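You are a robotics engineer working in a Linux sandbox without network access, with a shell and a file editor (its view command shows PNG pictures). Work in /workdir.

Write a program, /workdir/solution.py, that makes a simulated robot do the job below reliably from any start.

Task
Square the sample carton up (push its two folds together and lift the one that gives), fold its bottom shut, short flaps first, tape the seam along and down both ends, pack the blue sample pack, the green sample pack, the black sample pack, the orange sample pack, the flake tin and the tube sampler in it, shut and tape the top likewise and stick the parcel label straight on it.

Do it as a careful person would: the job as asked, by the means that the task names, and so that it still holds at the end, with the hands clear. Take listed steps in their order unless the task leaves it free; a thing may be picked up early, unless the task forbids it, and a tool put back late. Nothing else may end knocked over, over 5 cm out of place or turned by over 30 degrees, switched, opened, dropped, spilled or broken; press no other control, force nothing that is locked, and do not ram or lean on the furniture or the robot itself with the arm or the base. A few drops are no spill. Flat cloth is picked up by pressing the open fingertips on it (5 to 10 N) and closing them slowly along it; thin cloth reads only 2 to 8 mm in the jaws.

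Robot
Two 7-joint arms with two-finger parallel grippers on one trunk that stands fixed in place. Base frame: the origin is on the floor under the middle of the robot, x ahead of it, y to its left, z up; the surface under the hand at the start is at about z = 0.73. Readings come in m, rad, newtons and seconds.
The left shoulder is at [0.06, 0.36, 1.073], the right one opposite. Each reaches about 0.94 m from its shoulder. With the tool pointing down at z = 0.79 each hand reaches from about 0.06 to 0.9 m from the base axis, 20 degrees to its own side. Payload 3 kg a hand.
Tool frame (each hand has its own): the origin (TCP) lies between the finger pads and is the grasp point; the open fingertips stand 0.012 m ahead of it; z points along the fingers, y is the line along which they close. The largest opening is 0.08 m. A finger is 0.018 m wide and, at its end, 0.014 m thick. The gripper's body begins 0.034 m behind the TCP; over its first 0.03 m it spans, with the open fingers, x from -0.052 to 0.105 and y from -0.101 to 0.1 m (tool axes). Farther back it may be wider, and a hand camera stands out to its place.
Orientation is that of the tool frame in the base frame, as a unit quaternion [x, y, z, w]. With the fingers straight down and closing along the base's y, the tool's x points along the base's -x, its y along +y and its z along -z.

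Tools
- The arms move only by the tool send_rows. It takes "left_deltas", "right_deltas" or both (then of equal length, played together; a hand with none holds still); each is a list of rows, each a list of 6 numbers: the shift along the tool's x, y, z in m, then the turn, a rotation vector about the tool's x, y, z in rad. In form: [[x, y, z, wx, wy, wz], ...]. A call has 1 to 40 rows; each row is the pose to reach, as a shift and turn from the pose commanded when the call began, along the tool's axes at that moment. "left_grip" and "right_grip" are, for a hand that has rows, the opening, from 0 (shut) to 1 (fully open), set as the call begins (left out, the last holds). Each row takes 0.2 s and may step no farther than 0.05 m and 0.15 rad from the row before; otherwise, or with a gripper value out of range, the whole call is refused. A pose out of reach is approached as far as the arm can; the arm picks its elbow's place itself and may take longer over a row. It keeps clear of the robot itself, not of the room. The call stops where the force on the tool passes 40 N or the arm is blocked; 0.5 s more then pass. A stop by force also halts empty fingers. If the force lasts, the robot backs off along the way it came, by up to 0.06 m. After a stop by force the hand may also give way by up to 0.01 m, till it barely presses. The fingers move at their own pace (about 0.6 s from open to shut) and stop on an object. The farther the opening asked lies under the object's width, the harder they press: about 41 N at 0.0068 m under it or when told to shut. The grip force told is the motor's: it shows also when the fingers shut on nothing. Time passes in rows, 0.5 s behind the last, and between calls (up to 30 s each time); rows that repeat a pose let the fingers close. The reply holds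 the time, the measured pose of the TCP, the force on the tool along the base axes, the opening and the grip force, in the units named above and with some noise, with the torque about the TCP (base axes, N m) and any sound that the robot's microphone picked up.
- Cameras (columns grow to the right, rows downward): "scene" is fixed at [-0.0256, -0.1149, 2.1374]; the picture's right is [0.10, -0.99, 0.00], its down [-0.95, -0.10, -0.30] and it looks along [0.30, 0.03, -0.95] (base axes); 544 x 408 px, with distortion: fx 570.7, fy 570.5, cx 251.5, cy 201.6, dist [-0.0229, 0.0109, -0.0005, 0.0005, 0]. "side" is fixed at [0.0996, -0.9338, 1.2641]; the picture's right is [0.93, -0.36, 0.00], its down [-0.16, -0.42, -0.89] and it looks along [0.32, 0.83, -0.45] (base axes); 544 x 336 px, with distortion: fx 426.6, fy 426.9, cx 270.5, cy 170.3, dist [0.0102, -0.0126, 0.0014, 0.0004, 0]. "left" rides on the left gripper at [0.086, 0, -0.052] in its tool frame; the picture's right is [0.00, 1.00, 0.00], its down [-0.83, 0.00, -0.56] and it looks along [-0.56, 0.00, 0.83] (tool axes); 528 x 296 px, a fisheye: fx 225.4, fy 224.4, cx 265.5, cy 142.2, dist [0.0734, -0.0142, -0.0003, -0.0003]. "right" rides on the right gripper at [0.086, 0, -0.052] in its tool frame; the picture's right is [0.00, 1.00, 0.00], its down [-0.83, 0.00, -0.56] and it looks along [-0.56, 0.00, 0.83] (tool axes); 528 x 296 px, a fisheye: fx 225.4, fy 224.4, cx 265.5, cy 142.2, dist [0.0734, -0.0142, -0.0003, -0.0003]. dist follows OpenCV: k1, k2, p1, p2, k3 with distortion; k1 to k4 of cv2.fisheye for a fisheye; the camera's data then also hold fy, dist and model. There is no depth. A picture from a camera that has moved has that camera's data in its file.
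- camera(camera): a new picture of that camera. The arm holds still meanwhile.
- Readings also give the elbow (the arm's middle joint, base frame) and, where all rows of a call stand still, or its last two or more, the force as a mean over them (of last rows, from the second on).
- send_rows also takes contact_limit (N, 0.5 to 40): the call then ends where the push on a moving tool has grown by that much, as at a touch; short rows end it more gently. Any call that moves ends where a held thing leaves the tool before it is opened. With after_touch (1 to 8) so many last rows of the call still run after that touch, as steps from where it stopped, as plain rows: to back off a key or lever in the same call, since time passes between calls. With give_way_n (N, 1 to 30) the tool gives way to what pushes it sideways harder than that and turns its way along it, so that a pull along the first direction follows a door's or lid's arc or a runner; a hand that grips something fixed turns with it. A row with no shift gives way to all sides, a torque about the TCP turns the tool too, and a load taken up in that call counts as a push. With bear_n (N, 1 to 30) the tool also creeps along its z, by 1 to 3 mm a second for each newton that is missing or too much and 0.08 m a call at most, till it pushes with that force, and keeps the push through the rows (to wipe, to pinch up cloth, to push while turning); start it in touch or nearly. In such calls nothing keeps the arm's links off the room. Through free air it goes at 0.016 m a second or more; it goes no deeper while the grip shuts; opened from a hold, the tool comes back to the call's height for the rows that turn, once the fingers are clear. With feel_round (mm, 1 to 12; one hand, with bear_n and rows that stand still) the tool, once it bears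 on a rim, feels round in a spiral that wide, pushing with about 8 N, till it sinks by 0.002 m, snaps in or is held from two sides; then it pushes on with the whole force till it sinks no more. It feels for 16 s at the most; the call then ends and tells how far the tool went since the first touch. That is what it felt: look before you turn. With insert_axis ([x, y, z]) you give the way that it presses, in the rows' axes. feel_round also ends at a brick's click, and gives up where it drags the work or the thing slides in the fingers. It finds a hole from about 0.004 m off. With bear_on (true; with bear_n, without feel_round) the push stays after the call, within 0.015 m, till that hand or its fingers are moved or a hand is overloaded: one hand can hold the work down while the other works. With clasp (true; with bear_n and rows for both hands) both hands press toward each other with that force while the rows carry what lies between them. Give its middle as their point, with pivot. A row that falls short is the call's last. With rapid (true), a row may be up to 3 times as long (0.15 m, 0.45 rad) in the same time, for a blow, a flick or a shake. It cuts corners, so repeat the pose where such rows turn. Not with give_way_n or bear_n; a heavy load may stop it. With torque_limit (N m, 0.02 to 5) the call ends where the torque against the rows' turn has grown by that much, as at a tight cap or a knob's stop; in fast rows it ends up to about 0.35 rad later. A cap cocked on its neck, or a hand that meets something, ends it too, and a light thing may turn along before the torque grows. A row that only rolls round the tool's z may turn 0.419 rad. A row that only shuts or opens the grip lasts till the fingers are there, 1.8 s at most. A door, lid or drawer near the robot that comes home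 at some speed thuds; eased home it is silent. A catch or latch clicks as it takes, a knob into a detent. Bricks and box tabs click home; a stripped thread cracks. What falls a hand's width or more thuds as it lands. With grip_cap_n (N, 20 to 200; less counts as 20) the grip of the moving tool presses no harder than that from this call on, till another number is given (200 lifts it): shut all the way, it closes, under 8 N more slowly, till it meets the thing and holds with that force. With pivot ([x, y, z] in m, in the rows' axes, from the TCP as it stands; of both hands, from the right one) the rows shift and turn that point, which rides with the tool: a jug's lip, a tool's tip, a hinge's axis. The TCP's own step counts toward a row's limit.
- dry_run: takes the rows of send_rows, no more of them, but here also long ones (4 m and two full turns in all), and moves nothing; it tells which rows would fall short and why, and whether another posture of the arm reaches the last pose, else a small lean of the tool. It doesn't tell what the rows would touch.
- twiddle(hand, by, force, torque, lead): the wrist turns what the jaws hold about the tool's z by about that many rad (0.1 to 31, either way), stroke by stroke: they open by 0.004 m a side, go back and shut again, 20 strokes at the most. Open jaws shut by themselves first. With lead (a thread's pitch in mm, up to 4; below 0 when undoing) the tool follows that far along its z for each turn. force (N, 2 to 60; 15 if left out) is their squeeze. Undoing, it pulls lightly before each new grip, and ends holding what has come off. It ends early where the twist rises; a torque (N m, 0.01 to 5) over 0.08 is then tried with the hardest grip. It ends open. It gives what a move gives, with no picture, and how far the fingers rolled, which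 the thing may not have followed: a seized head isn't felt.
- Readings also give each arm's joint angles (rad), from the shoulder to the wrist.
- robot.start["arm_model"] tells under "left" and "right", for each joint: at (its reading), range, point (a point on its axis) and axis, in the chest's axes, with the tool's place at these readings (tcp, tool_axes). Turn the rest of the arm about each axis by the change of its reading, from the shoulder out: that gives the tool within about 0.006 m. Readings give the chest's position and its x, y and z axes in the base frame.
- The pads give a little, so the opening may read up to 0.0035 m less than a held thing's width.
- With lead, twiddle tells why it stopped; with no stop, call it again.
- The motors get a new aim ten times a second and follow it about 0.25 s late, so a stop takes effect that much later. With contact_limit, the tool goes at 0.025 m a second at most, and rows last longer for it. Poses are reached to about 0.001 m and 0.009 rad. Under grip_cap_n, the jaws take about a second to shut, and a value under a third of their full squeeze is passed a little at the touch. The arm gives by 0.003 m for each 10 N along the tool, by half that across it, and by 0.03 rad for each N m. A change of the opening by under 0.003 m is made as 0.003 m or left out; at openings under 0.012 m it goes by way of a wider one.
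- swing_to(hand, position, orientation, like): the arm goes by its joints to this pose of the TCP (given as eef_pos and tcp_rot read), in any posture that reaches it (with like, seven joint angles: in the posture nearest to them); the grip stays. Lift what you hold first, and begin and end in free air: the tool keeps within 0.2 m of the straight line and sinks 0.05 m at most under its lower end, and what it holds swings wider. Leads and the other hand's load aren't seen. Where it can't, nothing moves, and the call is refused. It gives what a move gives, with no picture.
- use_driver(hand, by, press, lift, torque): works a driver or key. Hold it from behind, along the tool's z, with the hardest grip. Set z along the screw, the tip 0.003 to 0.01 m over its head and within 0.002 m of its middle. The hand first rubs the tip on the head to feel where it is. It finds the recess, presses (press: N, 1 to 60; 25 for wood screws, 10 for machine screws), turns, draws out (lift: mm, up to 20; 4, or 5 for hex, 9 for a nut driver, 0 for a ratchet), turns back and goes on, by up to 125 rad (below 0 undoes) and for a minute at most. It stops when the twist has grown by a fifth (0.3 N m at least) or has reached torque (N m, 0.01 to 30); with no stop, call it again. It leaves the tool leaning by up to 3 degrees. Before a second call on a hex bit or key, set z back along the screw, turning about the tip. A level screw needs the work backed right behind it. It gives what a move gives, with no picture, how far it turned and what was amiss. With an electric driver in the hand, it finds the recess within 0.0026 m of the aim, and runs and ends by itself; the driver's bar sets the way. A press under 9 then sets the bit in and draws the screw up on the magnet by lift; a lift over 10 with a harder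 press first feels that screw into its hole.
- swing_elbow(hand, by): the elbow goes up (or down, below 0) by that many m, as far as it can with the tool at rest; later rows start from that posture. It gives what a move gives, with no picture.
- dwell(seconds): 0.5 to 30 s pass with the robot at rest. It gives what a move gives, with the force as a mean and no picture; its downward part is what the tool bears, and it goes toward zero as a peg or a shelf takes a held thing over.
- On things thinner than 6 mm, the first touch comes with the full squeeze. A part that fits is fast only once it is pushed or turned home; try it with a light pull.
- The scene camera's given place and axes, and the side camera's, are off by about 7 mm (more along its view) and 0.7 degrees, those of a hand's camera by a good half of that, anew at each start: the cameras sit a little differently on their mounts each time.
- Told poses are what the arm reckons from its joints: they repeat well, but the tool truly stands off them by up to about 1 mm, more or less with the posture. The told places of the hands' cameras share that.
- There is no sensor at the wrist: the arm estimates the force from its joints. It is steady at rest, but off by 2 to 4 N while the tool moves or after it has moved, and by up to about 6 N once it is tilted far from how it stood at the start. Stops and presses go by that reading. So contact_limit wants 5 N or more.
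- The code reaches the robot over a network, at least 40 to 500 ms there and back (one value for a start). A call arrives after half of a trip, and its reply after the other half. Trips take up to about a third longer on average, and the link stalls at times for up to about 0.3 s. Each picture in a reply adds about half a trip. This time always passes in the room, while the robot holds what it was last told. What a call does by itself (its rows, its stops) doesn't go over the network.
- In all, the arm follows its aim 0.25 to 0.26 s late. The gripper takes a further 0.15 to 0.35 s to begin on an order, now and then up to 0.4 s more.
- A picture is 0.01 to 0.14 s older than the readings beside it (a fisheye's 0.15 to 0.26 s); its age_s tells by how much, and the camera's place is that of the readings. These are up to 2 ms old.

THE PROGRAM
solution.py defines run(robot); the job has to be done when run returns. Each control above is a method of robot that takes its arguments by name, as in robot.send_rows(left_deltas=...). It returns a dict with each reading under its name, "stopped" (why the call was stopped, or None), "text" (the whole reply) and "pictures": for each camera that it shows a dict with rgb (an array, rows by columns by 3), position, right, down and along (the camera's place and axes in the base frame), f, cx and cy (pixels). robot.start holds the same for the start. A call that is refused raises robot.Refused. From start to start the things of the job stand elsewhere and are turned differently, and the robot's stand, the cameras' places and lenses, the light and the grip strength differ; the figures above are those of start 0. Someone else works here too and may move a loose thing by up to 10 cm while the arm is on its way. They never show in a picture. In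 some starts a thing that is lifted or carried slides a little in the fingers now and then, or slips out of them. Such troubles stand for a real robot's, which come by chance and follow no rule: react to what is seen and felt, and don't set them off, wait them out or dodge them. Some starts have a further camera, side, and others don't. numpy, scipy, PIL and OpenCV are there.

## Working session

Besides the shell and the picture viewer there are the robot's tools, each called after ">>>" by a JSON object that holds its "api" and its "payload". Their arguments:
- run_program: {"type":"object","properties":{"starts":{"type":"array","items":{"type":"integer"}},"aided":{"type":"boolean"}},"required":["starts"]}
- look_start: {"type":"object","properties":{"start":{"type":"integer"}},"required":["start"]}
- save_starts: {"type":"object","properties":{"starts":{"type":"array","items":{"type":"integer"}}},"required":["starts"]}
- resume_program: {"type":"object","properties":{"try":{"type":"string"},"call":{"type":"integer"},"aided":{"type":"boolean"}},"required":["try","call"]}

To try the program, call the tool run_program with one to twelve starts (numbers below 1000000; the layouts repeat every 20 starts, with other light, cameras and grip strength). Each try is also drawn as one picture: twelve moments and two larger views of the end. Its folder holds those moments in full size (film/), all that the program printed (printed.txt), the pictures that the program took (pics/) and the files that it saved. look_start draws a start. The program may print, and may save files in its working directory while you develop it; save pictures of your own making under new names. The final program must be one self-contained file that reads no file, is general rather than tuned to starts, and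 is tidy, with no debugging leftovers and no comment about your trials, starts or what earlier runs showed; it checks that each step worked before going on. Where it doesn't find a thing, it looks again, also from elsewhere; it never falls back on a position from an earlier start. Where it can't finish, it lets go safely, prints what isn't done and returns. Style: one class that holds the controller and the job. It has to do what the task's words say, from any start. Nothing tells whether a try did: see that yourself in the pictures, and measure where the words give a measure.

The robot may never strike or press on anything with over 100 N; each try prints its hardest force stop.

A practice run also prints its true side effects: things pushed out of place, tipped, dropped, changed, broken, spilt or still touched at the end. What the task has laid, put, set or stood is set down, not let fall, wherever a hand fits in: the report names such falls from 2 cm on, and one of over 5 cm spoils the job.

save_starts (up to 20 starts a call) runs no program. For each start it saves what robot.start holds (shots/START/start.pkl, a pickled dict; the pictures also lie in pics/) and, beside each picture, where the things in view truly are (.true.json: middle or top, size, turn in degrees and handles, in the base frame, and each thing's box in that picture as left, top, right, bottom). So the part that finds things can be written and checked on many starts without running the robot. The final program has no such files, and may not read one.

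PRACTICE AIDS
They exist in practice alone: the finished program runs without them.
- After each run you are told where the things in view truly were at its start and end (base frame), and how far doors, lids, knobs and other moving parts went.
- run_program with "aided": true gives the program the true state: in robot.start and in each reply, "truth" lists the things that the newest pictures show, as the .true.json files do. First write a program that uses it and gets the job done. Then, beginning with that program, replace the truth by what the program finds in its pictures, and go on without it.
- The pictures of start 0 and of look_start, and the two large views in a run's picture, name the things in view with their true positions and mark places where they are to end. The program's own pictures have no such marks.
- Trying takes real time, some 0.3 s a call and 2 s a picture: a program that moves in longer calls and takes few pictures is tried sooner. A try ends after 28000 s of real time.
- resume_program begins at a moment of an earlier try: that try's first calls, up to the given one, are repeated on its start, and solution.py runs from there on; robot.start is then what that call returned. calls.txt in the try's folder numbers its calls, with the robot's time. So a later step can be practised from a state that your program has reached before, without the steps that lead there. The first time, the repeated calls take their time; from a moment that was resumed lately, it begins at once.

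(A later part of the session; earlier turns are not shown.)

```bash
cd /workdir; cat src/p2_see.py; cat src/p3_find.py
```

```text
    # ------------------------------------------------------------------ seeing

    def read_picture(self, name, picture):
        """A picture with its colours told from the table top's, and a mask of what is free to see."""
        rgb = cv2.GaussianBlur(picture['rgb'].astype(np.float32), (0, 0), 0.6)
        log = np.log(rgb + 8)
        hue = np.dstack([log[..., 0] - log[..., 1], log[..., 2] - log[..., 1]])
        rows, columns = np.indices(hue.shape[:2])
        free = np.ones(hue.shape[:2], bool)
        if name in HANDS:
            aside, below = np.abs(columns - picture['cx']), rows - picture['cy']
            fingers = (below > 0.26 * picture['f']) & (aside > (self.opening(name) - 0.01) * 4.8 * picture['f'])
            if self.reading[name + '_grip_force'] > 1.5 and self.opening(name) > 0.04:
                fingers |= (below > -0.2 * picture['f']) & (aside < 0.42 * picture['f'])
            free = ~fingers & (np.hypot(aside, below) < 1.12 * picture['f'])
        green = free & (np.abs(hue - (-0.16, -0.11)) < (0.11, 0.13)).all(2) & (rgb[..., 1] > 45)
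        if green.mean() > 0.06 or name not in self.table_hue:
            self.table_hue[name] = np.median(hue[green], 0) if green.any() else vec(-0.16, -0.11)
        level = np.median(rgb[..., 1][green]) if green.any() else 110
        return dict(picture, name=name, free=free, hue=(hue - self.table_hue[name]).astype(np.float32),
                    light=log[..., 1] - np.float32(np.log(level + 8)))

    def camera_pose(self, view, mount=None):
        """A camera's place and axes, put right by what is known of how it sits on its mount."""
        mount = self.mount.get(view['name'], np.zeros(6)) if mount is None else mount
        axes = np.column_stack([view['right'], view['down'], view['along']])
        return view['position'] + axes @ mount[:3], axes @ Rotation.from_rotvec(mount[3:]).as_matrix()

    def project(self, view, points, mount=None):
        eye, axes = self.camera_pose(view, mount)
        x, y, z = np.moveaxis((points - eye) @ axes, -1, 0)
        k = view['dist']
        if view.get('model') == 'fisheye':
            radius = np.hypot(x, y) + 1e-12
            angle = np.minimum(np.arctan2(radius, z), 1.5)
            scale = angle * np.polyval([*k[3::-1], 1], angle ** 2) / radius
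        else:
            z = np.maximum(z, 0.01)
            scale = np.polyval([k[1], k[0], 1], (x * x + y * y) / z ** 2) / z
        return np.stack([view['cx'] + view['f'] * x * scale, view['cy'] + view['fy'] * y * scale], -1)

    @staticmethod
    def sample(image, pixels):
        flat = pixels.reshape(-1, pixels.shape[-2], 2).astype(np.float32)
        values = cv2.remap(image.astype(np.float32), flat, None, cv2.INTER_LINEAR)
        return values.reshape(pixels.shape[:-1] + image.shape[2:])

    def values_at(self, views, measure, points):
        """A measure of the pictures at points in the room, and whether any picture shows them."""
        total = seen = 0
        for view in views:
            pixels = self.project(view, points)
            free = self.sample(view['free'], pixels) > 0.99
            total, seen = total + free * self.sample(measure(view), pixels), seen + free
        return total / np.maximum(seen, 1), seen > 0

    @staticmethod
    def hued(view, hue, spread):
        return np.exp(-((view['hue'] - np.float32(hue)) ** 2).sum(2) / (2 * spread ** 2))

    def brown(self, view):
        """1 on card, wood and all that is redder, 0 on the table top."""
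        return np.clip(view['hue'] @ vec(*CARD_HUE) / (vec(*CARD_HUE) ** 2).sum(), 0, 1.2)

    def search(self, views, measure, height, size, around, reach, yaws, step=0.003, rim=0.012, taken=()):
        """The place and turn at which a level rectangle holds most of a measure, and its rim least, away from places taken."""
        span = np.arange(0, reach + np.hypot(*size[:2]) / 2 + rim, step)
        span = np.r_[-span[:0:-1], span]
        grid = np.stack(np.broadcast_arrays(around[0] + span, around[1] + span[:, None], height), -1)
        values, seen = self.values_at(views, measure, grid)
        layers = np.dstack([values * seen, seen]).astype(np.float32)
        inner = tuple(2 * int(s / step / 2) + 1 for s in size[:2])
        outer = tuple(n + 2 * int(round(rim / step)) for n in inner)
        middle, best = len(span) // 2, (-np.inf, None)
        for yaw in yaws:
            turned = cv2.warpAffine(layers, cv2.getRotationMatrix2D((middle, middle), yaw, 1), layers.shape[:2])
            inside = cv2.boxFilter(turned, -1, inner, normalize=False)
            border = cv2.boxFilter(turned, -1, outer, normalize=False) - inside
            score = inside[..., 0] / np.prod(inner) - border[..., 0] / np.maximum(border[..., 1], 1)
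            score[np.hypot(span, span[:, None]) > reach] = -np.inf
            places = around[:2] + heading(yaw)[:2] * span[:, None] + heading(yaw + 90)[:2] * span[:, None, None]
            for place in taken:
                score[np.linalg.norm(places - place[:2], axis=2) < 0.04] = -np.inf
            if score.max() > best[0]:
                best = (score.max(), vec(*places.reshape(-1, 2)[score.argmax()], yaw))
        return best

    def outline_points(self, view, blocks, mount, spacing):
        """Points on the blocks' outline in a view: block, place in it, pixel, and the way out there."""
        owners, places, runs = [], [], []
        for owner, halves in enumerate(blocks[:, 4]):
            for axis in np.flatnonzero(halves > spacing / 2):
                count = int(2 * halves[axis] / spacing)
                edge = [(t, a, b) for t in (2 * np.arange(count) + 1) / count - 1 for a in (-1, 1) for b in (-1, 1)]
                places.append(np.roll(edge, axis, 1))
                owners += [owner] * len(edge)
                runs += [blocks[owner, 1 + axis]] * len(edge)
        owners, places, runs = np.array(owners), np.vstack(places), np.array(runs)
        points = self.block_points(blocks, owners, places)
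        eye = self.camera_pose(view, mount)[0]
        aside = np.cross(unit(points - eye), runs)
        slanted = np.linalg.norm(aside, axis=1) > 0.3
        aside = unit(aside + 1e-9)
        one, other = (meets(eye, points + aside * gap - eye, blocks) for gap in (0.0002, -0.0002))
        aside *= np.where(one, -1, 1)[:, None]
        keep = slanted & (one != other) & ~meets(eye, points + aside * 0.007 - eye, blocks)
        pixels, ahead, beside = (self.project(view, (points + shift)[keep], mount)
                                 for shift in (0, runs * 0.001, aside * 0.001))
        out = unit(ahead - pixels + 1e-12) @ [[0, 1], [-1, 0]]
        out *= np.sign(((beside - pixels) * out).sum(1, keepdims=True))
        return owners[keep], places[keep], pixels, out

    @staticmethod
    def block_points(blocks, owners, places):
        return blocks[owners, 0] + np.einsum('ni,nij->nj', places * blocks[owners, 4], blocks[owners, 1:4])

    def edge_offsets(self, view, image, pixels, out, reach):
        """How far out from each pixel the image steps down, how high the step is, and if it can be seen."""
        offsets = np.arange(-reach - 2, reach + 2.01, 0.5)
        lines = pixels[:, None] + offsets[:, None] * out[:, None]
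        sideways = (out @ [[0, 1], [-1, 0]])[:, None]
        profile, bright = (np.mean([self.sample(layer, lines + sideways * s) for s in (-1.2, 0, 1.2)], 0)
                           for layer in (image, np.exp(view['light'])))
        free = self.sample(view['free'], lines).min(1) > 0.99
        steps, sharp = (sum(line[:, 4 - k:-4 - k] - line[:, 4 + k:len(offsets) - 4 + k] for k in (1, 2, 3, 4)) / 4
                        for line in (profile, profile * bright))
        offsets = offsets[4:-4]
        peak = (steps * np.exp(-(offsets / reach) ** 2 / 2)).argmax(1)
        near = np.abs(offsets - offsets[peak, None]) < 1.6
        # Hue alone puts an edge too far toward its darker side; weighted by brightness it does not.
        weights = near * (np.maximum(sharp - 0.6 * (sharp * near).max(1, keepdims=True), 0) + 1e-6)
        return weights @ offsets / weights.sum(1), (steps * near).max(1), free

    def fit(self, views, measure, shape, start, spread, reaches=(8, 5, 3, 2), spacing=0.008, calibrate=False):
        """Fit the outline of shape(*values) to the edges of a measure of the pictures.

        Gives the values, and the share of the outline in view that lies on such an edge.
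        With calibrate, the cameras' seats on their mounts are fitted too.
        """
        names = sorted({view['name'] for view in views})
        count = len(start)
        prior = np.concatenate([start] + [np.zeros(6) if calibrate else self.mount[name] for name in names])
        spread = np.r_[spread, [0.003, 0.003, 0.007, 0.006, 0.006, 0.006] * len(names) * calibrate]
        values, images, share = prior.copy(), [measure(view) for view in views], 0

        def mount(view, trial):
            return trial[count:].reshape(-1, 6)[names.index(view['name'])]

        for reach in reaches:
            blocks, found, shown = shape(*values[:count]), [], 0
            for view, image in zip(views, images):
                owners, places, pixels, out = self.outline_points(view, blocks, mount(view, values), spacing)
                if len(owners):
                    offsets, heights, free = self.edge_offsets(view, image, pixels, out, reach)
                    good = free & (heights > 0.2)
                    shown += free.sum()
                    found.append((view, owners[good], places[good], (pixels + offsets[:, None] * out)[good], out[good]))
            if sum(len(entry[1]) for entry in found) < 6:
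                return values[:count], 0

            def misses(trial):
                blocks = shape(*trial[:count])
                return np.concatenate([((self.project(view, self.block_points(blocks, owners, places), mount(view, trial))
                                         - edge) * out).sum(1) for view, owners, places, edge, out in found])

            miss = misses(values)
            nudges = np.eye(len(spread), len(values)) * spread[:, None] * 0.01
            slopes = np.column_stack([misses(values + nudge) - miss for nudge in nudges]) * 100
            away, change = (values - prior)[:len(spread)] / spread, np.zeros(len(spread))
            for width in np.geomspace(reach, max(reach / 5, 0.5), 6):
                weighted = slopes.T / (1 + ((miss + slopes @ change) / width) ** 2) ** 2
                change = -np.linalg.solve(weighted @ slopes + np.eye(len(spread)), weighted @ miss + away)
            values[:len(spread)] += change * spread
            share = (np.abs(miss + slopes @ change) < 1.2).sum() / max(shown, 1)
        if calibrate:
            self.mount.update(zip(names, values[count:].reshape(-1, 6)))
        return values[:count], share


    def seek(self, views, measure, shape, start, reach, turns, step=0.01):
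        """Shift and turn shape(x, y, yaw, ...) to where a measure is highest within its outline and lowest without."""
        span = np.arange(-reach, reach + 1e-6, step)
        shifts = np.array([(x, y, 0) for x in span for y in span if np.hypot(x, y) <= reach + 1e-6])
        scores = np.zeros((len(turns), len(shifts)))
        for view, (row, turn) in product(views, enumerate(turns)):
            blocks = shape(*start[:2], start[2] + turn, *start[3:])
            owners, places, _, out = self.outline_points(view, blocks, None, 0.025)
            if len(owners):
                pixels = self.project(view, self.block_points(blocks, owners, places) + shifts[:, None])
                for gap in (-6, -2.5, 2.5, 6):
                    free = self.sample(view['free'], pixels + out * gap) * self.sample(view['free'], pixels - out * gap)
                    scores[row] -= np.sign(gap) * (free * self.sample(measure(view), pixels + out * gap)).mean(1)
        row, column = np.unravel_index(scores.argmax(), scores.shape)
        return start + np.r_[shifts[column, :2], turns[row], np.zeros(len(start) - 3)]

    # ------------------------------------------------------------------ finding things

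    @staticmethod
    def painted(view, *paints):
        """1 where the nearest of the known colours is one of these."""
        if 'paints' not in view:
            apart = (np.dstack([view['hue'], view['light']])[:, :, None] - np.float32([*PAINTS.values()])) * (1, 1, 0.25)
            nearness = np.exp(-(apart ** 2).sum(3) / 0.03) + 1e-30
            view['paints'] = dict(zip(PAINTS, np.moveaxis(nearness / nearness.sum(2, keepdims=True), 2, 0)))
        return sum(view['paints'][paint] for paint in set(paints))

    def foreign(self, view):
        """1 on whatever has neither the table top's colour nor that of wood and card."""
        return 1 - np.maximum(self.hued(view, CARD_HUE, 0.13), self.hued(view, (0, 0), 0.07))

    def red(self, view):
        return np.clip((view['hue'][..., 0] - 0.45) / 0.3, 0, 1) * np.clip((view['hue'][..., 1] + 0.35) / 0.2, 0, 1)

    def white(self, view):
        return np.clip(view['light'] / 0.4, 0, 1.2) * self.hued(view, WHITE_HUE, 0.2)

    def picture(self, hand):
        return self.read_picture(hand, self.call('camera', camera=hand)['pictures'][hand])

    def look(self, targets, azimuths, tilt, distance):
        """Views of a target for each hand that has one, from the first side that is well within reach (mirrored for the right hand)."""
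        def build(azimuth):
            return {hand: [viewpoint(target, azimuth * OUTWARD[hand][1], tilt, distance)] for hand, target in targets.items()}

        self.begin(build, zip(azimuths), 0.08)
        return [self.picture(hand) for hand in targets]

    def find_flat_carton(self, views, around, reach):
        """Middle of the lower long wall and the turn toward the fold that gives, or None."""
        size = (LENGTH + WIDTH + CARD, WALL + 2 * FLAP)
        score, (x, y, yaw) = self.search(views, self.brown, TABLE + 0.008, size, around, reach, range(0, 180, 3), 0.005, 0.015)
        if score < 0.45:
            return None
        # The slit between the upper flaps lies nearer to the fold that stays.
        slits = np.array([[[vec(x, y, TABLE + 0.008) + spin(Z, yaw + turn) @ (along, across, 0)
                            for across in np.r_[-0.12:-0.06:0.005, 0.06:0.12:0.005]]
                           for along in np.arange(-0.05, -0.02, 0.001)] for turn in (0, 180)])
        light = self.values_at(views, lambda view: view['light'], slits)[0].mean(2)
        yaw += 180 * (light.min(1) - np.median(light, 1)).argmin()
        return vec(*(vec(x, y, 0) - heading(yaw) * WIDTH / 2)[:2], wrap(yaw), 2)

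    def find_board(self, views, around):
        def covered(view):
            return 1 - self.hued(view, (0, 0), 0.1)

        guess = self.search(views, covered, TABLE + BOARD[2], BOARD, around, 0.15, range(0, 180, 3), 0.005, 0.015)[1]
        return self.fit(views, covered, flat_blocks(TABLE, BOARD), guess, (0.005, 0.005, 3), (5, 3, 2))[0]

    def find_goods(self, views, item, around, reach, foot=None):
        """Place and turn of one of the goods and the height that it lies at, or None. Down in the carton, it is harder to make out."""
        name, size, paint, least, _ = item
        sure = 0.7 if foot else 1

        def looks(view):
            return self.painted(view, paint, 'white') + self.painted(view, paint) * 0.15 / least * (paint != 'white')

        taken = [place for other, place in self.goods.items() if other != name and place is not None]
        score, guess = self.search(views, looks, (foot or TABLE + BOARD[2]) + size[2], size, around, reach, range(0, 180, 5),
                                   rim=0.009, taken=taken)
        on_board = meets(vec(*guess[:2], 1), -Z[None], flat_blocks(TABLE, BOARD)(*self.places['board']))[0]
        foot = foot or TABLE + BOARD[2] * on_board
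        place, share = self.fit(views, self.foreign, flat_blocks(foot, size), guess, (0.005, 0.005, 4), (4, 3, 2), 0.005)
        top = vec(*place[:2], foot + size[2]) + np.array(list(product(*np.outer(size[:2], np.linspace(-0.45, 0.45, 12)), [0]))) @ spin(Z, -place[2])
        marked = self.values_at(views, lambda view: self.painted(view, paint), top)[0].mean()
        self.note(name, place, score, share, marked)
        return np.r_[place, foot] if score > 0.58 * sure and share > 0.45 * sure and marked > least * sure else None

    def find_gun(self, views, around, reach):
        """Place of the red disc on the tape gun's roll and the gun's turn, or None."""
        score, guess = self.search(views, self.red, GUN_LEVEL + 0.023, (0.055, 0.055), around, reach, (0,), rim=0.02)
        guess = self.seek(views, self.red, gun_blocks, guess, 0.005, range(-180, 180, 6), 0.005)
        place, share = self.fit(views, self.red, gun_blocks, guess, (0.01, 0.01, 5), (6, 4, 3, 2), 0.006)
        self.note('gun', place, score, share)
        return place if score > 0.4 and share > 0.4 else None

    def find_label(self, views, around, reach, height=FEEDER, yaw=0):
        """Place of the label's middle and its turn, or None."""
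        score, guess = self.search(views, self.white, TABLE + height, LABEL, around, reach, yaw + np.arange(-45, 46, 3))
        place, share = self.fit(views, self.white, flat_blocks(TABLE + height, (*LABEL, 0.0004)), guess,
                                (0.005, 0.005, 4), (4, 3, 2), 0.005)
        self.note('label', place, score, share)
        return place if score > 0.4 and share > 0.4 else None

    def find_leaflet(self, views, around):
        guess = self.seek(views, self.white, leaflet_blocks, vec(*around[:2], 0), 0.15, range(-20, 21, 4), 0.0125)
        return self.fit(views, self.white, leaflet_blocks, guess, (0.02, 0.02, 5), (6, 4, 3), 0.015)[0]

    def note(self, *items):
        pass
```

```bash
cd /workdir; cat src/p4_job.py
```

```text
    # ------------------------------------------------------------------ surveying

    def survey(self):
        """Find the flat carton, fit the hand cameras' seats on its outline, and find what stands around it."""
        for ahead in (0.47, 0.38, 0.58):
            self.approach({hand: [(vec(ahead, 0, 1.23) + OUTWARD[hand] * 0.22, lean(X, 15, -X))] for hand in HANDS}, 0.08)
            above = [self.picture(hand) for hand in HANDS]
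            guess = self.find_flat_carton(above, vec(ahead + 0.08, -0.05), 0.3)
            if guess is None:
                continue
            middle = vec(*guess[:2], TABLE) + heading(guess[2]) * WIDTH / 2
            views = self.look({hand: middle + OUTWARD[hand] * 0.27 for hand in HANDS}, (180, 150, 120, 90), 0, 0.3)
            views += self.look(dict.fromkeys(HANDS, middle), (98, 125), 0, 0.42)
            carton, share = self.fit(views, self.brown, carton_shape, guess, (0.02, 0.02, 5, 0.01), (9, 6, 4, 3, 2, 2), calibrate=True)
            self.note('flat', carton, share, self.mount)
            self.places = {'board': self.find_board(above[:1] + views[:1], middle + Y * 0.3),
                           'gun': self.find_gun(views[1::2], middle - Y * 0.25, 0.2),
                           'label': self.find_label(above[1:] + views[1:2], middle - Y * 0.42, 0.2)}
            if share > 0.6 and all(place is not None for place in self.places.values()):
                self.places['leaflet'] = self.find_leaflet(above, vec(self.places['board'][0] + 0.225, middle[1] + 0.05))
                self.note(self.places)
                self.carton = self.former = carton
                return self.mark_things()

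    def mark_things(self):
        """Put blocks round the things that the arms have to keep clear of."""
        gun, label = self.places['gun'], self.places['label']
        self.things.update(
            board=flat_blocks(TABLE, (*BOARD[:2], 0.04))(*self.places['board']),
            gun=np.array([level_block(*gun[:2], gun[2] + turn, TABLE, (0.102, 0.06, 0.055)) for turn in (0, 60, 120)]
                         + [level_block(*(gun - spin(Z, gun[2]) @ (0.04, 0.026, 0))[:2], gun[2], TABLE, (0.3, 0.04, 0.045))]),
            feeder=flat_blocks(TABLE, (0.14, 0.12, FEEDER))(*(label + heading(label[2]) * 0.02)),
            leaflet=leaflet_blocks(*self.places['leaflet'], 0.15))

    def choose_place(self, stages, yaws, from_board=0.25):
        """Where between the board and the gun the carton is to stand, and how turned, for every stage to be within reach."""
        board, gun = self.places['board'], self.places['gun']
        feet = [vec(x, y, TABLE) for x in board[0] + np.arange(-0.075, 0.07, 0.025)
                for y in np.arange(board[1] - from_board, gun[1] + 0.2, -0.025)]
        ring = np.array([heading(angle) * 0.147 + Z * 0.035 for angle in range(0, 360, 10)])
        places = list(product([foot for foot in feet if self.clearance(foot + ring).min() > 0.005], yaws))
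        if not places:
            raise RuntimeError('there is no room for the carton')
        plans, room, log = [stages(foot, heading(yaw)) for foot, yaw in places], np.ones(len(places)), []
        kept = np.arange(len(places))
        while (options := [next(plans[index], None) for index in kept])[0]:
            rooms = self.rate_plans(sum(options, []), alone=True)[0].reshape(len(kept), -1).max(1)
            room[kept] = np.minimum(room[kept], rooms) + 0.02 * rooms
            log.append(dict(zip(kept, rooms)))
            kept = kept[np.argsort(-room[kept])][:max(8, int(min(len(kept) * 0.6, (room[kept] > 0.1).sum())))]
        self.note('places', len(places), places[kept[0]], np.array([l[kept[0]] for l in log]).round(1))
        foot, yaw = places[kept[0]]
        return vec(*foot[:2], yaw)

    # ------------------------------------------------------------------ watching the carton

    def carton_axes(self):
        """The middle of the standing carton's rim, and the directions along and across its seam."""
        along = heading(self.carton[2])
        return vec(*self.carton[:2], TABLE + self.carton[RIM]), along, np.cross(Z, along)

    def expect(self, part, value):
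        """The next moves are to change the carton so; the next look tells whether they did."""
        self.former, self.carton = self.carton, self.carton.copy()
        self.carton[part] = value

    def fit_carton(self, views, guess, turns=range(-24, 25, 6)):
        """Fit the carton where it is expected and, if it is not there, wherever it may have been moved."""
        spread = (0.01, 0.01, 4, 3, 10, 10, 10, 10, 1e-6) if len(guess) > RIM else (0.01, 0.01, 4, 8 if guess[CORNER] > 5 else 0.01)
        fit = partial(self.fit, views, self.brown, carton_shape, spread=spread, reaches=(10, 6, 4, 3, 2))
        fits = [fit(guess)]
        if fits[0][1] < 0.6:
            fits.append(fit(self.seek(views, self.brown, carton_shape, guess, 0.13, turns)))
        self.note('carton', *[part for pair in fits for part in pair])
        return max(fits, key=itemgetter(1))

    def see_carton(self):
        """Look at the carton with the empty hands, and from other sides if it is not made out."""
        hands = [hand for hand in HANDS if hand not in self.held]
        for attempt in range(3):
            middle = carton_shape(*self.carton)[:, 0].mean(0)
            self.views = self.look(dict.fromkeys(hands, middle), (120, 90, 150, 60)[attempt:], 0, 0.38 + 0.03 * attempt)
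            values, share = self.fit_carton(self.views, self.carton, range(-90, 90, 6))
            if self.former is not self.carton:
                before, rival = self.fit_carton(self.views, self.former)
                values, share = (before, rival) if rival > share + 0.05 else (values, share)
            if share > 0.45:
                self.carton = self.former = values
                return
        raise RuntimeError('the carton was not found')

    def confirm_carton(self, hands):
        """Just before the hands come down: a look from where they are, in case the carton has been moved."""
        self.views = [self.picture(hand) for hand in hands]
        values, share = self.fit_carton(self.views, self.carton)
        if share > 0.55 and np.linalg.norm(values[:2] - self.carton[:2]) > 0.012:
            self.expect(slice(3), values[:3])
            raise RuntimeError('the carton has been moved')
        return values if share > 0.6 else self.carton

    def is_at(self, place, within=0.012):
        """Whether the carton's middle, and its ends as to their turn, are so near to where they would be at the place."""
        turn = np.radians(wrap(self.carton[2] - place[2], 180))
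        return max(np.linalg.norm(self.carton[:2] - place[:2]), abs(turn) * LENGTH * 0.6) < within

    # ------------------------------------------------------------------ setting the carton up

    def make_room(self):
        """Slide the flat carton, if need be, till the hands fit in at both folds. Tells which hand pushes, and its tilt."""
        def gap(lying, points):
            return self.clearance(vec(*lying[:2], TABLE + 0.02) + points @ spin(Z, -lying[2])).min()

        def best(places, enough, least):
            return self.rank(lambda *variant: {hand: way[2::4] + way[13::2] for hand, way in squaring_plan(*variant).items()},
                             product(places, HANDS[::-1], (12, -12)), enough=enough, least=least)[0]

        for least in (0.2, 0.2, 0, -0.3):
            if gap(self.carton, FINGER_ROOM) > 0.001:
                with suppress(RuntimeError):
                    return best([self.carton], 0.25, least)[1:]
            places = [slid(self.carton, *slide) for slide in SLIDES]
            self.drag(best([place for place in places if gap(place, FLAT_ROOM) > 0.003], 0.5, -0.5)[0])
        raise RuntimeError('there is no room at the folds')

    def drag(self, goal):
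        """Press on the middle of the flat carton and slide it to the goal."""
        def build(hand, turn):
            start, end = (pressing(carton_shape(*place)[[0, 6], 0].mean(0), heading(place[2] + turn), 0, 1) for place in (self.carton, goal))
            return {hand: start + end[1:]}

        (hand, way), = self.begin(build, product(HANDS, (90, 270, 0, 180)), 0.08).items()
        self.confirm_carton([hand])
        self.move({hand: way[1:2]})
        self.bear(hand, 8)
        self.expect(slice(3), goal[:3])
        self.move({hand: [shifted(way[2], Z * (self.aim[hand][0] - way[1][0]))]}, step=0.006, turn=0.04, rest=1, bear_n=8)
        self.shift(hand, Z * 0.05)
        self.see_carton()

    def square_up(self):
        """Push the folds together, lift the one that gives, and bend the creases on till the carton stays square."""
        pusher, tilt = self.make_room()
        stop, along, plan = OTHER[pusher], heading(self.carton[2]), squaring_plan(self.carton, pusher, tilt)
        self.approach(plan, {pusher: 0, stop: 0.064})
        self.confirm_carton(HANDS)
        self.move(portion(plan, 1, 2), rest=1)
        if self.move(portion(plan, 2, 3), step=0.006, contact_limit=7):
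            raise RuntimeError('something lies beside a fold')
        self.expect(CORNER, 40)
        self.move(portion(plan, 3, 4), step=0.004, rest=1)
        self.move(portion(plan, 4, -2), step=0.008)
        self.bear(pusher, 24)
        top = plan[stop][-2]
        self.move({stop: [shifted(self.aim[stop], Z * 0.02 - along * 0.008), shifted(top, Z * 0.03 - along * 0.19), shifted(top, Z * 0.03)]})
        self.move({stop: [shifted(top, Z * 0.003)]}, 0 if round(along[0]) else None, 0.006)
        self.bear(stop, 22)
        self.move({pusher: [shifted(self.aim[pusher], Z * 0.01 + along * 0.01), plan[pusher][-1]]})
        self.carton[:2] = (top[0] + along * 0.017)[:2]
        self.overbend(stop, 99)

    def overbend(self, hand, corner):
        """With the fingertips on the upper wall, bend the carton on as far as it goes, and let it spring back."""
        def way(angles, lifts):
            return [shifted(start, (along * np.cos(angle) + Z * np.sin(angle) - slant) * WIDTH + Z * lift)
                    for angle, lift in zip(np.radians(angles), lifts)]

        start, along = self.aim[hand], heading(self.carton[2])
        slant = along * np.cos(np.radians(corner)) + Z * np.sin(np.radians(corner))
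        self.expect(CORNER, 90)
        self.move({hand: way(np.linspace(corner, 135, 6), np.linspace(0, 0.001, 6))}, step=0.008)
        self.call('dwell', seconds=10)
        self.move({hand: way((128, 120, 110, 100, 100), (0.002, 0.004, 0.007, 0.01, 0.06))}, step=0.01)
        self.see_carton()

    def stand_up(self):
        """Stand the squared carton on its top flaps where every later step is within reach."""
        self.station = self.choose_place(partial(station_stages, self.carton), range(15, 70, 5))
        foot, along = vec(*self.station[:2], TABLE), heading(self.station[2])
        (hand, way), = self.begin(partial(stand_up_plan, self.carton, foot, along), PINCHES, 0.032).items()
        self.confirm_carton([hand])
        self.move({hand: way[1:2]})
        self.move({hand: way[2:3]}, step=0.015, rest=1)
        if self.squeeze(hand, 0) < 0.001:
            raise RuntimeError('the flap was not caught')
        self.carton = vec(*self.station, 90, 0, 0, 0, 0, HIGH_RIM)
        self.move({hand: way[3:-1]}, step=0.025, turn=0.1)
        self.move({hand: way[-1:]}, step=0.008, rest=1)
        self.squeeze(hand, 0.032)
        self.shift(hand, -self.aim[hand][1][:, 2] * 0.05)
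        self.see_carton()

    # ------------------------------------------------------------------ folding

    def work_astride(self, flaps, points, seconds, leave, angle=None, goal=None, apart=0):
        """Both hands go through the points at the long flaps or the short ones, stay so long and leave by other points.

        The flaps should then rest at the angle. With a goal, the hands slide the carton there before they leave.
        """
        def build(side, *stages):
            plans = [astride(vec(*place[:2], TABLE + self.carton[RIM]), heading(place[2] + side), points, apart) for place, points in stages]
            return {hand: [pose for plan in plans for pose in plan[hand]] for hand in HANDS}

        start = self.carton[:3].copy()
        goal = start if goal is None or self.is_at(goal) else vec(*goal[:2], start[2] + wrap(goal[2] - start[2], 180))
        slide = [(place, points[-1:]) for place in np.linspace(start, goal, 6)[1:] if goal is not start]
        stages = (start, points), *slide, (goal, leave)
        side, = self.rank(lambda side: build(side, *stages), zip((90, 270) if flaps is LONG else (0, 180)))[0]
        plan = build(side, stages[0])
        self.approach(build(side, *stages), 0 if apart else 0.048)
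        self.confirm_carton(HANDS)
        self.expect(flaps, self.carton[flaps] if angle is None else angle)
        self.move(portion(plan, 1, 2), step=0.02)
        self.move(portion(plan, 2), step=0.008)
        self.call('dwell', seconds=seconds)
        if slide:
            self.carton[:3] = goal
            self.move(build(side, *slide), step=0.008, turn=0.05, rest=1)
        self.move(build(side, stages[-1]), step=0.025)
        self.see_carton()

    def spread_flaps(self, flaps, goal=None):
        """Bend the long flaps or the short ones out of the way."""
        half = (WIDTH if flaps is LONG else LENGTH) / 2
        self.work_astride(flaps, spreading(half), 1, [(half + 0.05, 0.13, 20)], -58, goal)

    def fold_short_flaps(self):
        """Bend the short flaps of the empty carton in so far that they stay down."""
        self.work_astride(SHORT, closing(LENGTH / 2, 0.028, 15) + [(0.074, -0.034, 15)], 10, [(0.08, 0.02, 15), (0.15, 0.13, 10)], 80)

    def fold_long_flaps(self):
        """Where the long flaps meet the edges of the short ones, these slip down only if they are given time."""
        points = closing(WIDTH / 2, 0.088, 30)
        points[5:8] = *np.linspace(points[5], points[6], 45), *np.linspace(points[6], points[7], 30)
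        self.work_astride(LONG, points, 10, CLOSED_FLAPS_LEFT, 45, self.station, 10)

    def fold_top(self):
        """Fold the short flaps in, and hold them down on the goods while the long ones go over them."""
        if self.carton[SHORT].max() > 0:
            self.spread_flaps(LONG, self.station)
        elif not self.is_at(self.station):
            self.work_astride(LONG, FLAP_HOLD, 0.5, FLAP_HOLD[:1], goal=self.station)
        rim, along, across = self.carton_axes()
        end, side, holder = self.rank(partial(folding_plan, rim, along, across), FOLDS)[0]
        plan = astride(rim, along * end * OUTWARD[holder][1], closing(LENGTH / 2, 0.088, 15) + [(0.074, -0.004, 15)])
        self.approach(plan, 0.048)
        self.confirm_carton(HANDS)
        self.move(portion(plan, 1, 2), step=0.02)
        self.move(portion(plan, 2), step=0.008)
        self.carton[SHORT] = 55
        self.call('dwell', seconds=8)
        self.expect(LONG, 45)
        for hand, way, grip, step, force in long_flap_stages(rim, along, across, end, side, holder):
            self.move({hand: way}, grip, step)
            if force:
                self.bear(hand, force)
        self.call('dwell', seconds=10)
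        self.move(astride(rim, across * side * OUTWARD[holder][1], CLOSED_FLAPS_LEFT), step=0.02)
        self.see_carton()
```

```bash
cd /workdir; cat src/p4b_tape.py; cat src/p4c_pack.py
```

```text
    # ------------------------------------------------------------------ taping

    def take_gun(self):
        """Look at the tape gun from over its handle, take it and lift it."""
        for _ in range(4):
            grip = gun_grip(self.places['gun'])
            self.approach({'right': [shifted(grip, Z * 0.13), shifted(grip, Z * 0.05)]}, 0.048)
            place = self.find_gun([self.picture('right')], self.places['gun'], 0.13)
            if place is None:
                place = self.find_gun(self.look({'right': grip[0]}, (180, 150, 210), 0, 0.45), self.places['gun'], 0.35)
            if place is None:
                continue
            self.places['gun'] = place
            self.mark_things()
            if np.linalg.norm(gun_grip(place)[0] - grip[0]) > 0.015:
                continue
            grip = gun_grip(place)
            self.move({'right': [shifted(grip, Z * 0.04), grip]}, step=0.015, rest=2)
            if abs(self.squeeze('right', 0) - 0.022) < 0.004:
                self.places.setdefault('gun home', place)
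                self.held['right'], self.seat = 'gun', SEAT
                del self.things['gun']
                self.shift('right', Z * 0.05, step=0.01)
                self.shift('right', Z * 0.3, step=0.03)
                return
            self.squeeze('right', 0.048)
            self.shift('right', Z * 0.1)
        raise RuntimeError('the tape gun could not be taken')

    def put_gun_back(self):
        grip = gun_grip(self.places['gun home'], self.seat)
        self.approach({'right': [shifted(grip, Z * 0.35), shifted(grip, Z * 0.1)]})
        self.move({'right': [shifted(grip, Z * 0.05), shifted(grip, Z * 0.03)]}, step=0.03, rest=2)
        self.move({'right': [shifted(grip, -Z * 0.002)]}, step=0.0016, contact_limit=6)
        self.release('right', 0.048)
        self.shift('right', Z * 0.13)
        self.places['gun'] = self.places.pop('gun home')
        self.mark_things()

    def lean_on(self, plan, holds):
        """The left hand goes over the carton, to come down in one of the ways that leave room for the gun. Gives the low pose."""
        def build(*hold):
            pose = plan(*hold)['left'][0]
            return {'left': [shifted(pose, Z * 0.1), pose]}

        return self.begin(build, self.rank(plan, holds), 0.078, ('right',))['left'][1]

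    def hold_shut(self, low, angles):
        """The left fingers follow the long flaps down through these angles: fingers that slid on them would drag the carton."""
        for angle in np.radians(angles):
            width = WIDTH - 2 * (0.068 * np.sin(angle) - CARD * np.cos(angle))
            self.move({'left': [shifted(low, Z * (0.068 * np.cos(angle) - 0.002))]}, width, 0.015)
        self.bear('left', 22)

    def see_seam(self):
        """Tell from the left hand's picture, as it holds the flaps shut, just where the carton and its seam are."""
        views = [self.picture('left')]
        self.expect(slice(4, 8), 90)
        self.carton = self.fit(views, self.brown, carton_shape, self.carton, (0.01, 0.01, 4) + (1e-6,) * 6, (24, 16, 10, 6, 4, 3, 2))[0]
        rim, along, across = self.carton_axes()
        ends, part = np.array(list(product(np.arange(-0.015, 0.0151, 0.0005), repeat=2))), np.linspace(0, 1, 45)[:, None]
        lines = rim + Z * CARD + along * (part - 0.5) * 0.21 + across * (ends @ np.c_[1 - part, part].T)[..., None]
        light = self.values_at(views, lambda view: view['light'] - cv2.blur(view['light'], (9, 9)), lines)[0].mean(1)
        near, far = ends[light.argmin()]
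        self.note('seam', self.carton, near, far, light.min())
        if light.min() < -0.06:
            self.carton[:3] += (*across[:2] * (near + far) / 2, np.degrees((far - near) / 0.21))
        self.note('seam', self.carton)

    def stand_back(self, across):
        self.move({'left': [shifted(self.aim['left'], Z * 0.03), shifted(self.aim['left'], Z * 0.08 + across * 0.08)]})
        self.park('left')

    def roll(self, points, step=0.006, leg=None, sound='rip'):
        """Take the gun through points of its stroke. A leg of the taping counts as done once its sound is heard."""
        rim, along, _ = self.carton_axes()
        self.sounds = ''
        self.move({'right': stroke(rim, along, points, self.seat)}, step=step, turn=0.04)
        if sound in self.sounds:
            self.untaped.discard(leg)
        return sound in self.sounds

    def feel_roller(self):
        """Touch a flap beside the seam with the roller, to learn how far it stands out of the hand."""
        rim, along, across = self.carton_axes()
        high, low = stroke(rim - across * 0.045, along, [(0.095, 0.034, 80), (0.095, -0.006, 80)], self.seat)
        self.move({'right': [shifted(high, Z * 0.03), high]}, step=0.02, rest=3)
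        free = self.force('right')[2]
        if not self.move({'right': [low]}, step=0.002, contact_limit=6):
            raise RuntimeError('the roller did not meet the carton')
        height = self.pose('right')[0][2] - low[0][2] - 0.006 + (self.force('right')[2] - free) * 0.00005
        self.note('roller', height - CARD - 0.0125)
        self.seat = shifted(self.seat, X * (CARD + 0.0125 - height))
        self.roll([(0.12, 0.04, 85), (0.15, 0.03, 88)], 0.02)

    def tape_seam(self):
        """Run the tape up the far end, along the seam and down the near end while the left hand steadies the carton."""
        if not self.is_at(self.station, 0.03):
            self.fold_long_flaps()
        self.park('left')
        self.take_gun()
        self.see_carton()
        rim, along, across = self.carton_axes()
        self.park('left')
        self.approach({'right': stroke(rim, along, FAR_END[:2] + SEAM + NEAR_END[-1:])})
        low = self.lean_on(partial(far_end_plan, rim, along), FAR_END_HOLDS)
        self.confirm_carton(['left'])
        self.hold_shut(low, range(40, 90, 8))
        self.see_seam()
        self.feel_roller()
        self.roll(FAR_END[1:2], 0.025)
        self.roll(FAR_END[2:3], 0.004, 'far end')
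        self.roll(FAR_END[3:4], 0.006, 'far end')
        if 'far end' in self.untaped:
            raise RuntimeError('the tape did not take at the far end')
        self.roll(FAR_END[4:7], 0.003)
        self.roll(FAR_END[7:])
        self.stand_back(across)
        self.roll(SEAM, 0.006, 'seam')
        self.hold_shut(self.lean_on(partial(near_end_plan, *self.carton_axes()[:2]), NEAR_END_HOLDS), (60, 88))
        self.roll(NEAR_END[:2], 0.003)
        self.roll(NEAR_END[2:4], 0.003)
        self.roll(NEAR_END[4:5], 0.003)
        self.roll(NEAR_END[5:], 0.006, 'near end')
        for point in CUT:
            if self.roll([point], 0.006, 'cut', 'snap'):
                break
        self.roll([(-0.16, -0.05, 48)], 0.01)
        self.roll([(-0.16, 0.1, 55)], 0.025)
        self.stand_back(across)
        self.put_gun_back()
        self.see_carton()

    def sees_tape(self):
        """Whether the last views show the tape along the seam: where it does not gleam, it is less blue than the card."""
        rim, along, across = self.carton_axes()
        grid = rim + Z * CARD + along * np.linspace(-0.1, 0.1, 21)[:, None, None] + across * vec(-0.05, -0.01, 0.01, 0.05)[:, None]
        tints = [self.sample(view['hue'][..., 1], self.project(view, grid)) @ (0.5, -0.5, -0.5, 0.5) for view in self.views]
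        self.note('tape', np.max(tints, 0).round(2))
        return np.percentile(np.max(tints, 0), 70) > 0.15

    def is_taped(self):
        return not self.untaped and self.sees_tape()

    # ------------------------------------------------------------------ turning over

    def turn_over(self):
        """Slide the carton round till its long walls face the hands, clasp it between them and roll it over."""
        place = self.choose_place(turning_stages, (0, -10, 10))
        if not self.is_at(place, 0.03):
            self.work_astride(SHORT, TOP_HOLD, 0.5, TOP_HOLD[:1], goal=place)
        rim, _, across = self.carton_axes()
        plan = turn_over_plan(rim - Z * HIGH_RIM, across * np.sign(across[1]))
        self.approach({hand: [shifted(way[0], Z * 0.15), *way] for hand, way in plan.items()}, 0.056)
        self.move(portion(plan, 0, 2), step=0.02)
        self.move(portion(plan, 2, 3), step=0.004, rest=10, bear_n=10, clasp=True)
        self.move(portion(plan, 3, 4), step=0.006, bear_n=10, clasp=True)
        self.move(portion(plan, 4, 10), step=0.015, turn=0.08, bear_n=10, clasp=True)
        self.move(portion(plan, 10, -2), step=0.015, turn=0.08, bear_n=10, clasp=True)
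        self.move(portion(plan, -2, -1), step=0.005, rest=1, bear_n=10, clasp=True)
        self.move(portion(plan, -1), step=0.01)
        self.move({hand: [shifted(way[-1], Z * 0.2)] for hand, way in plan.items()})
        self.see_carton()
        if not self.sees_tape():
            self.carton[4:] = 0, 0, 0, 0, LOW_RIM
            self.untaped = set(LEGS)

    # ------------------------------------------------------------------ packing

    def open_for_packing(self):
        """Spread the top flaps, at a place where the long ones do not hang over the goods."""
        self.spread_flaps(LONG, self.choose_place(packing_stages, range(15, 65, 10), 0.35))

    def see_goods(self, items, around, distance=0.33):
        """Look down on a place and find goods there."""
        views = self.look({'left': vec(*around[:2], TABLE)}, (110, 145, 180), -30, distance)
        for item in items:
            self.goods[item[0]] = self.find_goods(views, item, around, 0.75 * distance)

    def grip_gently(self, width, press):
        """The goods crush in a full grip, or when the jaws meet them at speed: close on them in small steps."""
        for spare in (0.0064, 0.0032, 0):
            self.squeeze('left', width - press + spare)
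        return self.reading['left_grip_force'] > 1.5

    def take_goods(self, index):
        """Look at one of the goods from over it, take it and lift it."""
        def grip(turn, *heights):
            x, y, yaw, level = self.goods[name]
            return {'left': gripping(vec(x, y, level + size[2]), heading(yaw + turn), heights)}

        name, size, *_, press = item = GOODS[index]
        self.park('right')
        if not self.goods:
            self.see_goods(GOODS[::-1], self.places['board'])
        for attempt in range(7):
            known = self.goods[name]
            if known is None:
                self.see_goods([item], self.places['board'] - Y * 0.07 * attempt, 0.33 + 0.02 * attempt)
                continue
            turns = sorted((0, 180), key=lambda turn: abs(wrap(known[2] + turn - 135)))
            turn, = self.rank(lambda turn: grip(turn, 0.12, -BITE, 0.21), zip(turns), enough=0.3)[0]
            self.approach(grip(turn, 0.12, -BITE, 0.21), 0.08)
            place = self.goods[name] = self.find_goods([self.picture('left')], item, known, 0.12)
            if place is None:
                continue
            place[2] = known[2] + wrap(place[2] - known[2], 180)
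            if np.linalg.norm(place[:2] - known[:2]) > 0.025 or abs(place[2] - known[2]) > 15:
                continue
            self.move(grip(turn, 0.02), size[1] + 0.018, 0.03, rest=1)
            if not self.move(grip(turn, -BITE), step=0.005, contact_limit=8) and self.grip_gently(size[1], press):
                self.held['left'], way, self.goods[name] = name, grip(turn, 0.01, 0.21), None
                self.move(portion(way, 0, 1), step=0.008)
                self.move(portion(way, 1), step=0.03)
                return
            self.squeeze('left', size[1] + 0.018)
            self.shift('left', Z * 0.1)
        raise RuntimeError(f'the {name} could not be taken')

    def over_stack(self, index):
        """Bring the left hand over a stack and make sure of the carton's place. Gives the way down."""
        def way():
            rim, along, _ = self.carton_axes()
            return packing_way(rim - Z * LOW_RIM, along, index)

        self.approach({'left': way()})
        self.carton = self.former = self.confirm_carton(['left'])
        return way()

    def pack(self, index):
        """Put one of the goods on its stack."""
        if 'left' not in self.held:
            self.take_goods(index)
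        way = self.over_stack(index)
        self.move({'left': way[1:2]}, step=0.03, rest=1)
        self.move({'left': way[2:]}, step=0.005, contact_limit=7)
        self.note('short', self.pose('left')[0] - way[-1][0])
        self.release('left', GOODS[index][1][1] + 0.013)
        self.move({'left': way[2::-1]}, step=0.025)

    def is_packed(self, index):
        """Look into the carton for one of the goods."""
        if 'left' in self.held:
            return False
        self.over_stack(index)
        return self.find_goods(self.views, GOODS[index], self.carton, 0.075, TABLE + 2 * CARD + PACK[2] * (index // 2)) is not None

    # ------------------------------------------------------------------ labelling

    def take_label(self):
        """Look at the label on its feeder, pinch its free end and peel it off."""
        for attempt in range(3):
            around = vec(*self.places['label'][:2], TABLE + FEEDER)
            place = self.find_label(self.look({'right': around}, (270, 225, 180), -25, 0.22 + 0.08 * attempt), around, 0.12)
            if place is not None:
                break
        else:
            raise RuntimeError('the label was not found')
        self.places['label'] = place
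        self.wrist_roll, = self.rank(partial(label_pinch, place), zip(LABEL_ROLLS), enough=0.3)[0]
        plan = label_pinch(place, self.wrist_roll)
        self.approach(plan, 0.04)
        self.move(portion(plan, 1, 2), step=0.02, rest=1)
        self.move(portion(plan, 2, 3), step=0.008, rest=1)
        self.move(portion(plan, 3, 4), step=0.005, rest=1)
        self.squeeze('right', 0)
        self.move(portion(plan, 4), step=0.008)
        if self.find_label([self.picture('right')], place, 0.03) is not None:
            raise RuntimeError('the label was not caught')
        self.held['right'] = 'label'

    def lay_label(self):
        """Set the label's hanging end on the carton's top beside the seam, and lay the rest down after it."""
        self.park('left')
        if 'right' not in self.held:
            self.take_label()
        self.see_carton()
        self.park('left')
        rim, along, across = self.carton_axes()
        plan = self.begin(lambda end, side: label_arc(rim + Z * CARD + across * side * LABEL_ASIDE, along * end, self.wrist_roll),
                          product((1, -1), (-1, 1)))
        self.confirm_carton(['right'])
        self.move(portion(plan, 1, 2), step=0.02, rest=5)
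        self.move(portion(plan, 2, 3), step=0.005, rest=2)
        self.move(portion(plan, 3, -1), step=0.008)
        self.move(portion(plan, -1), step=0.002, contact_limit=6)
        self.release('right', 0.014)
        self.shift('right', self.aim['right'][1][:, 2] * -0.07, step=0.006)
        self.see_carton()

    def label_on_carton(self):
        """Place and turn of the label in the last views of the carton, or None."""
        return self.find_label(self.views, self.carton, 0.09, LOW_RIM + CARD, self.carton[2])

    def press_label(self):
        """Press the label down from end to end with the fingertips."""
        def build(hand, turn):
            ways = [pressing(vec(x, y, TABLE + LOW_RIM + CARD) + heading(yaw) * ahead, heading(yaw + turn), 0, 1) for ahead in (0.04, 0, -0.04)]
            return {hand: [ways[0][0]] + [way[1] for way in ways]}

        x, y, yaw = self.label_on_carton()
        (hand, way), = self.begin(build, product(HANDS[::-1], (180, 0)), 0.035).items()
        for pose in way[1:]:
            self.move({hand: [shifted(pose, Z * 0.03), pose]}, step=0.02)
            self.bear(hand, 8)
            self.shift(hand, Z * 0.035, step=0.01)
        self.see_carton()

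    def is_labelled(self):
        place = self.label_on_carton()
        return place is not None and abs(wrap(place[2] - self.carton[2], 180)) < 6
```

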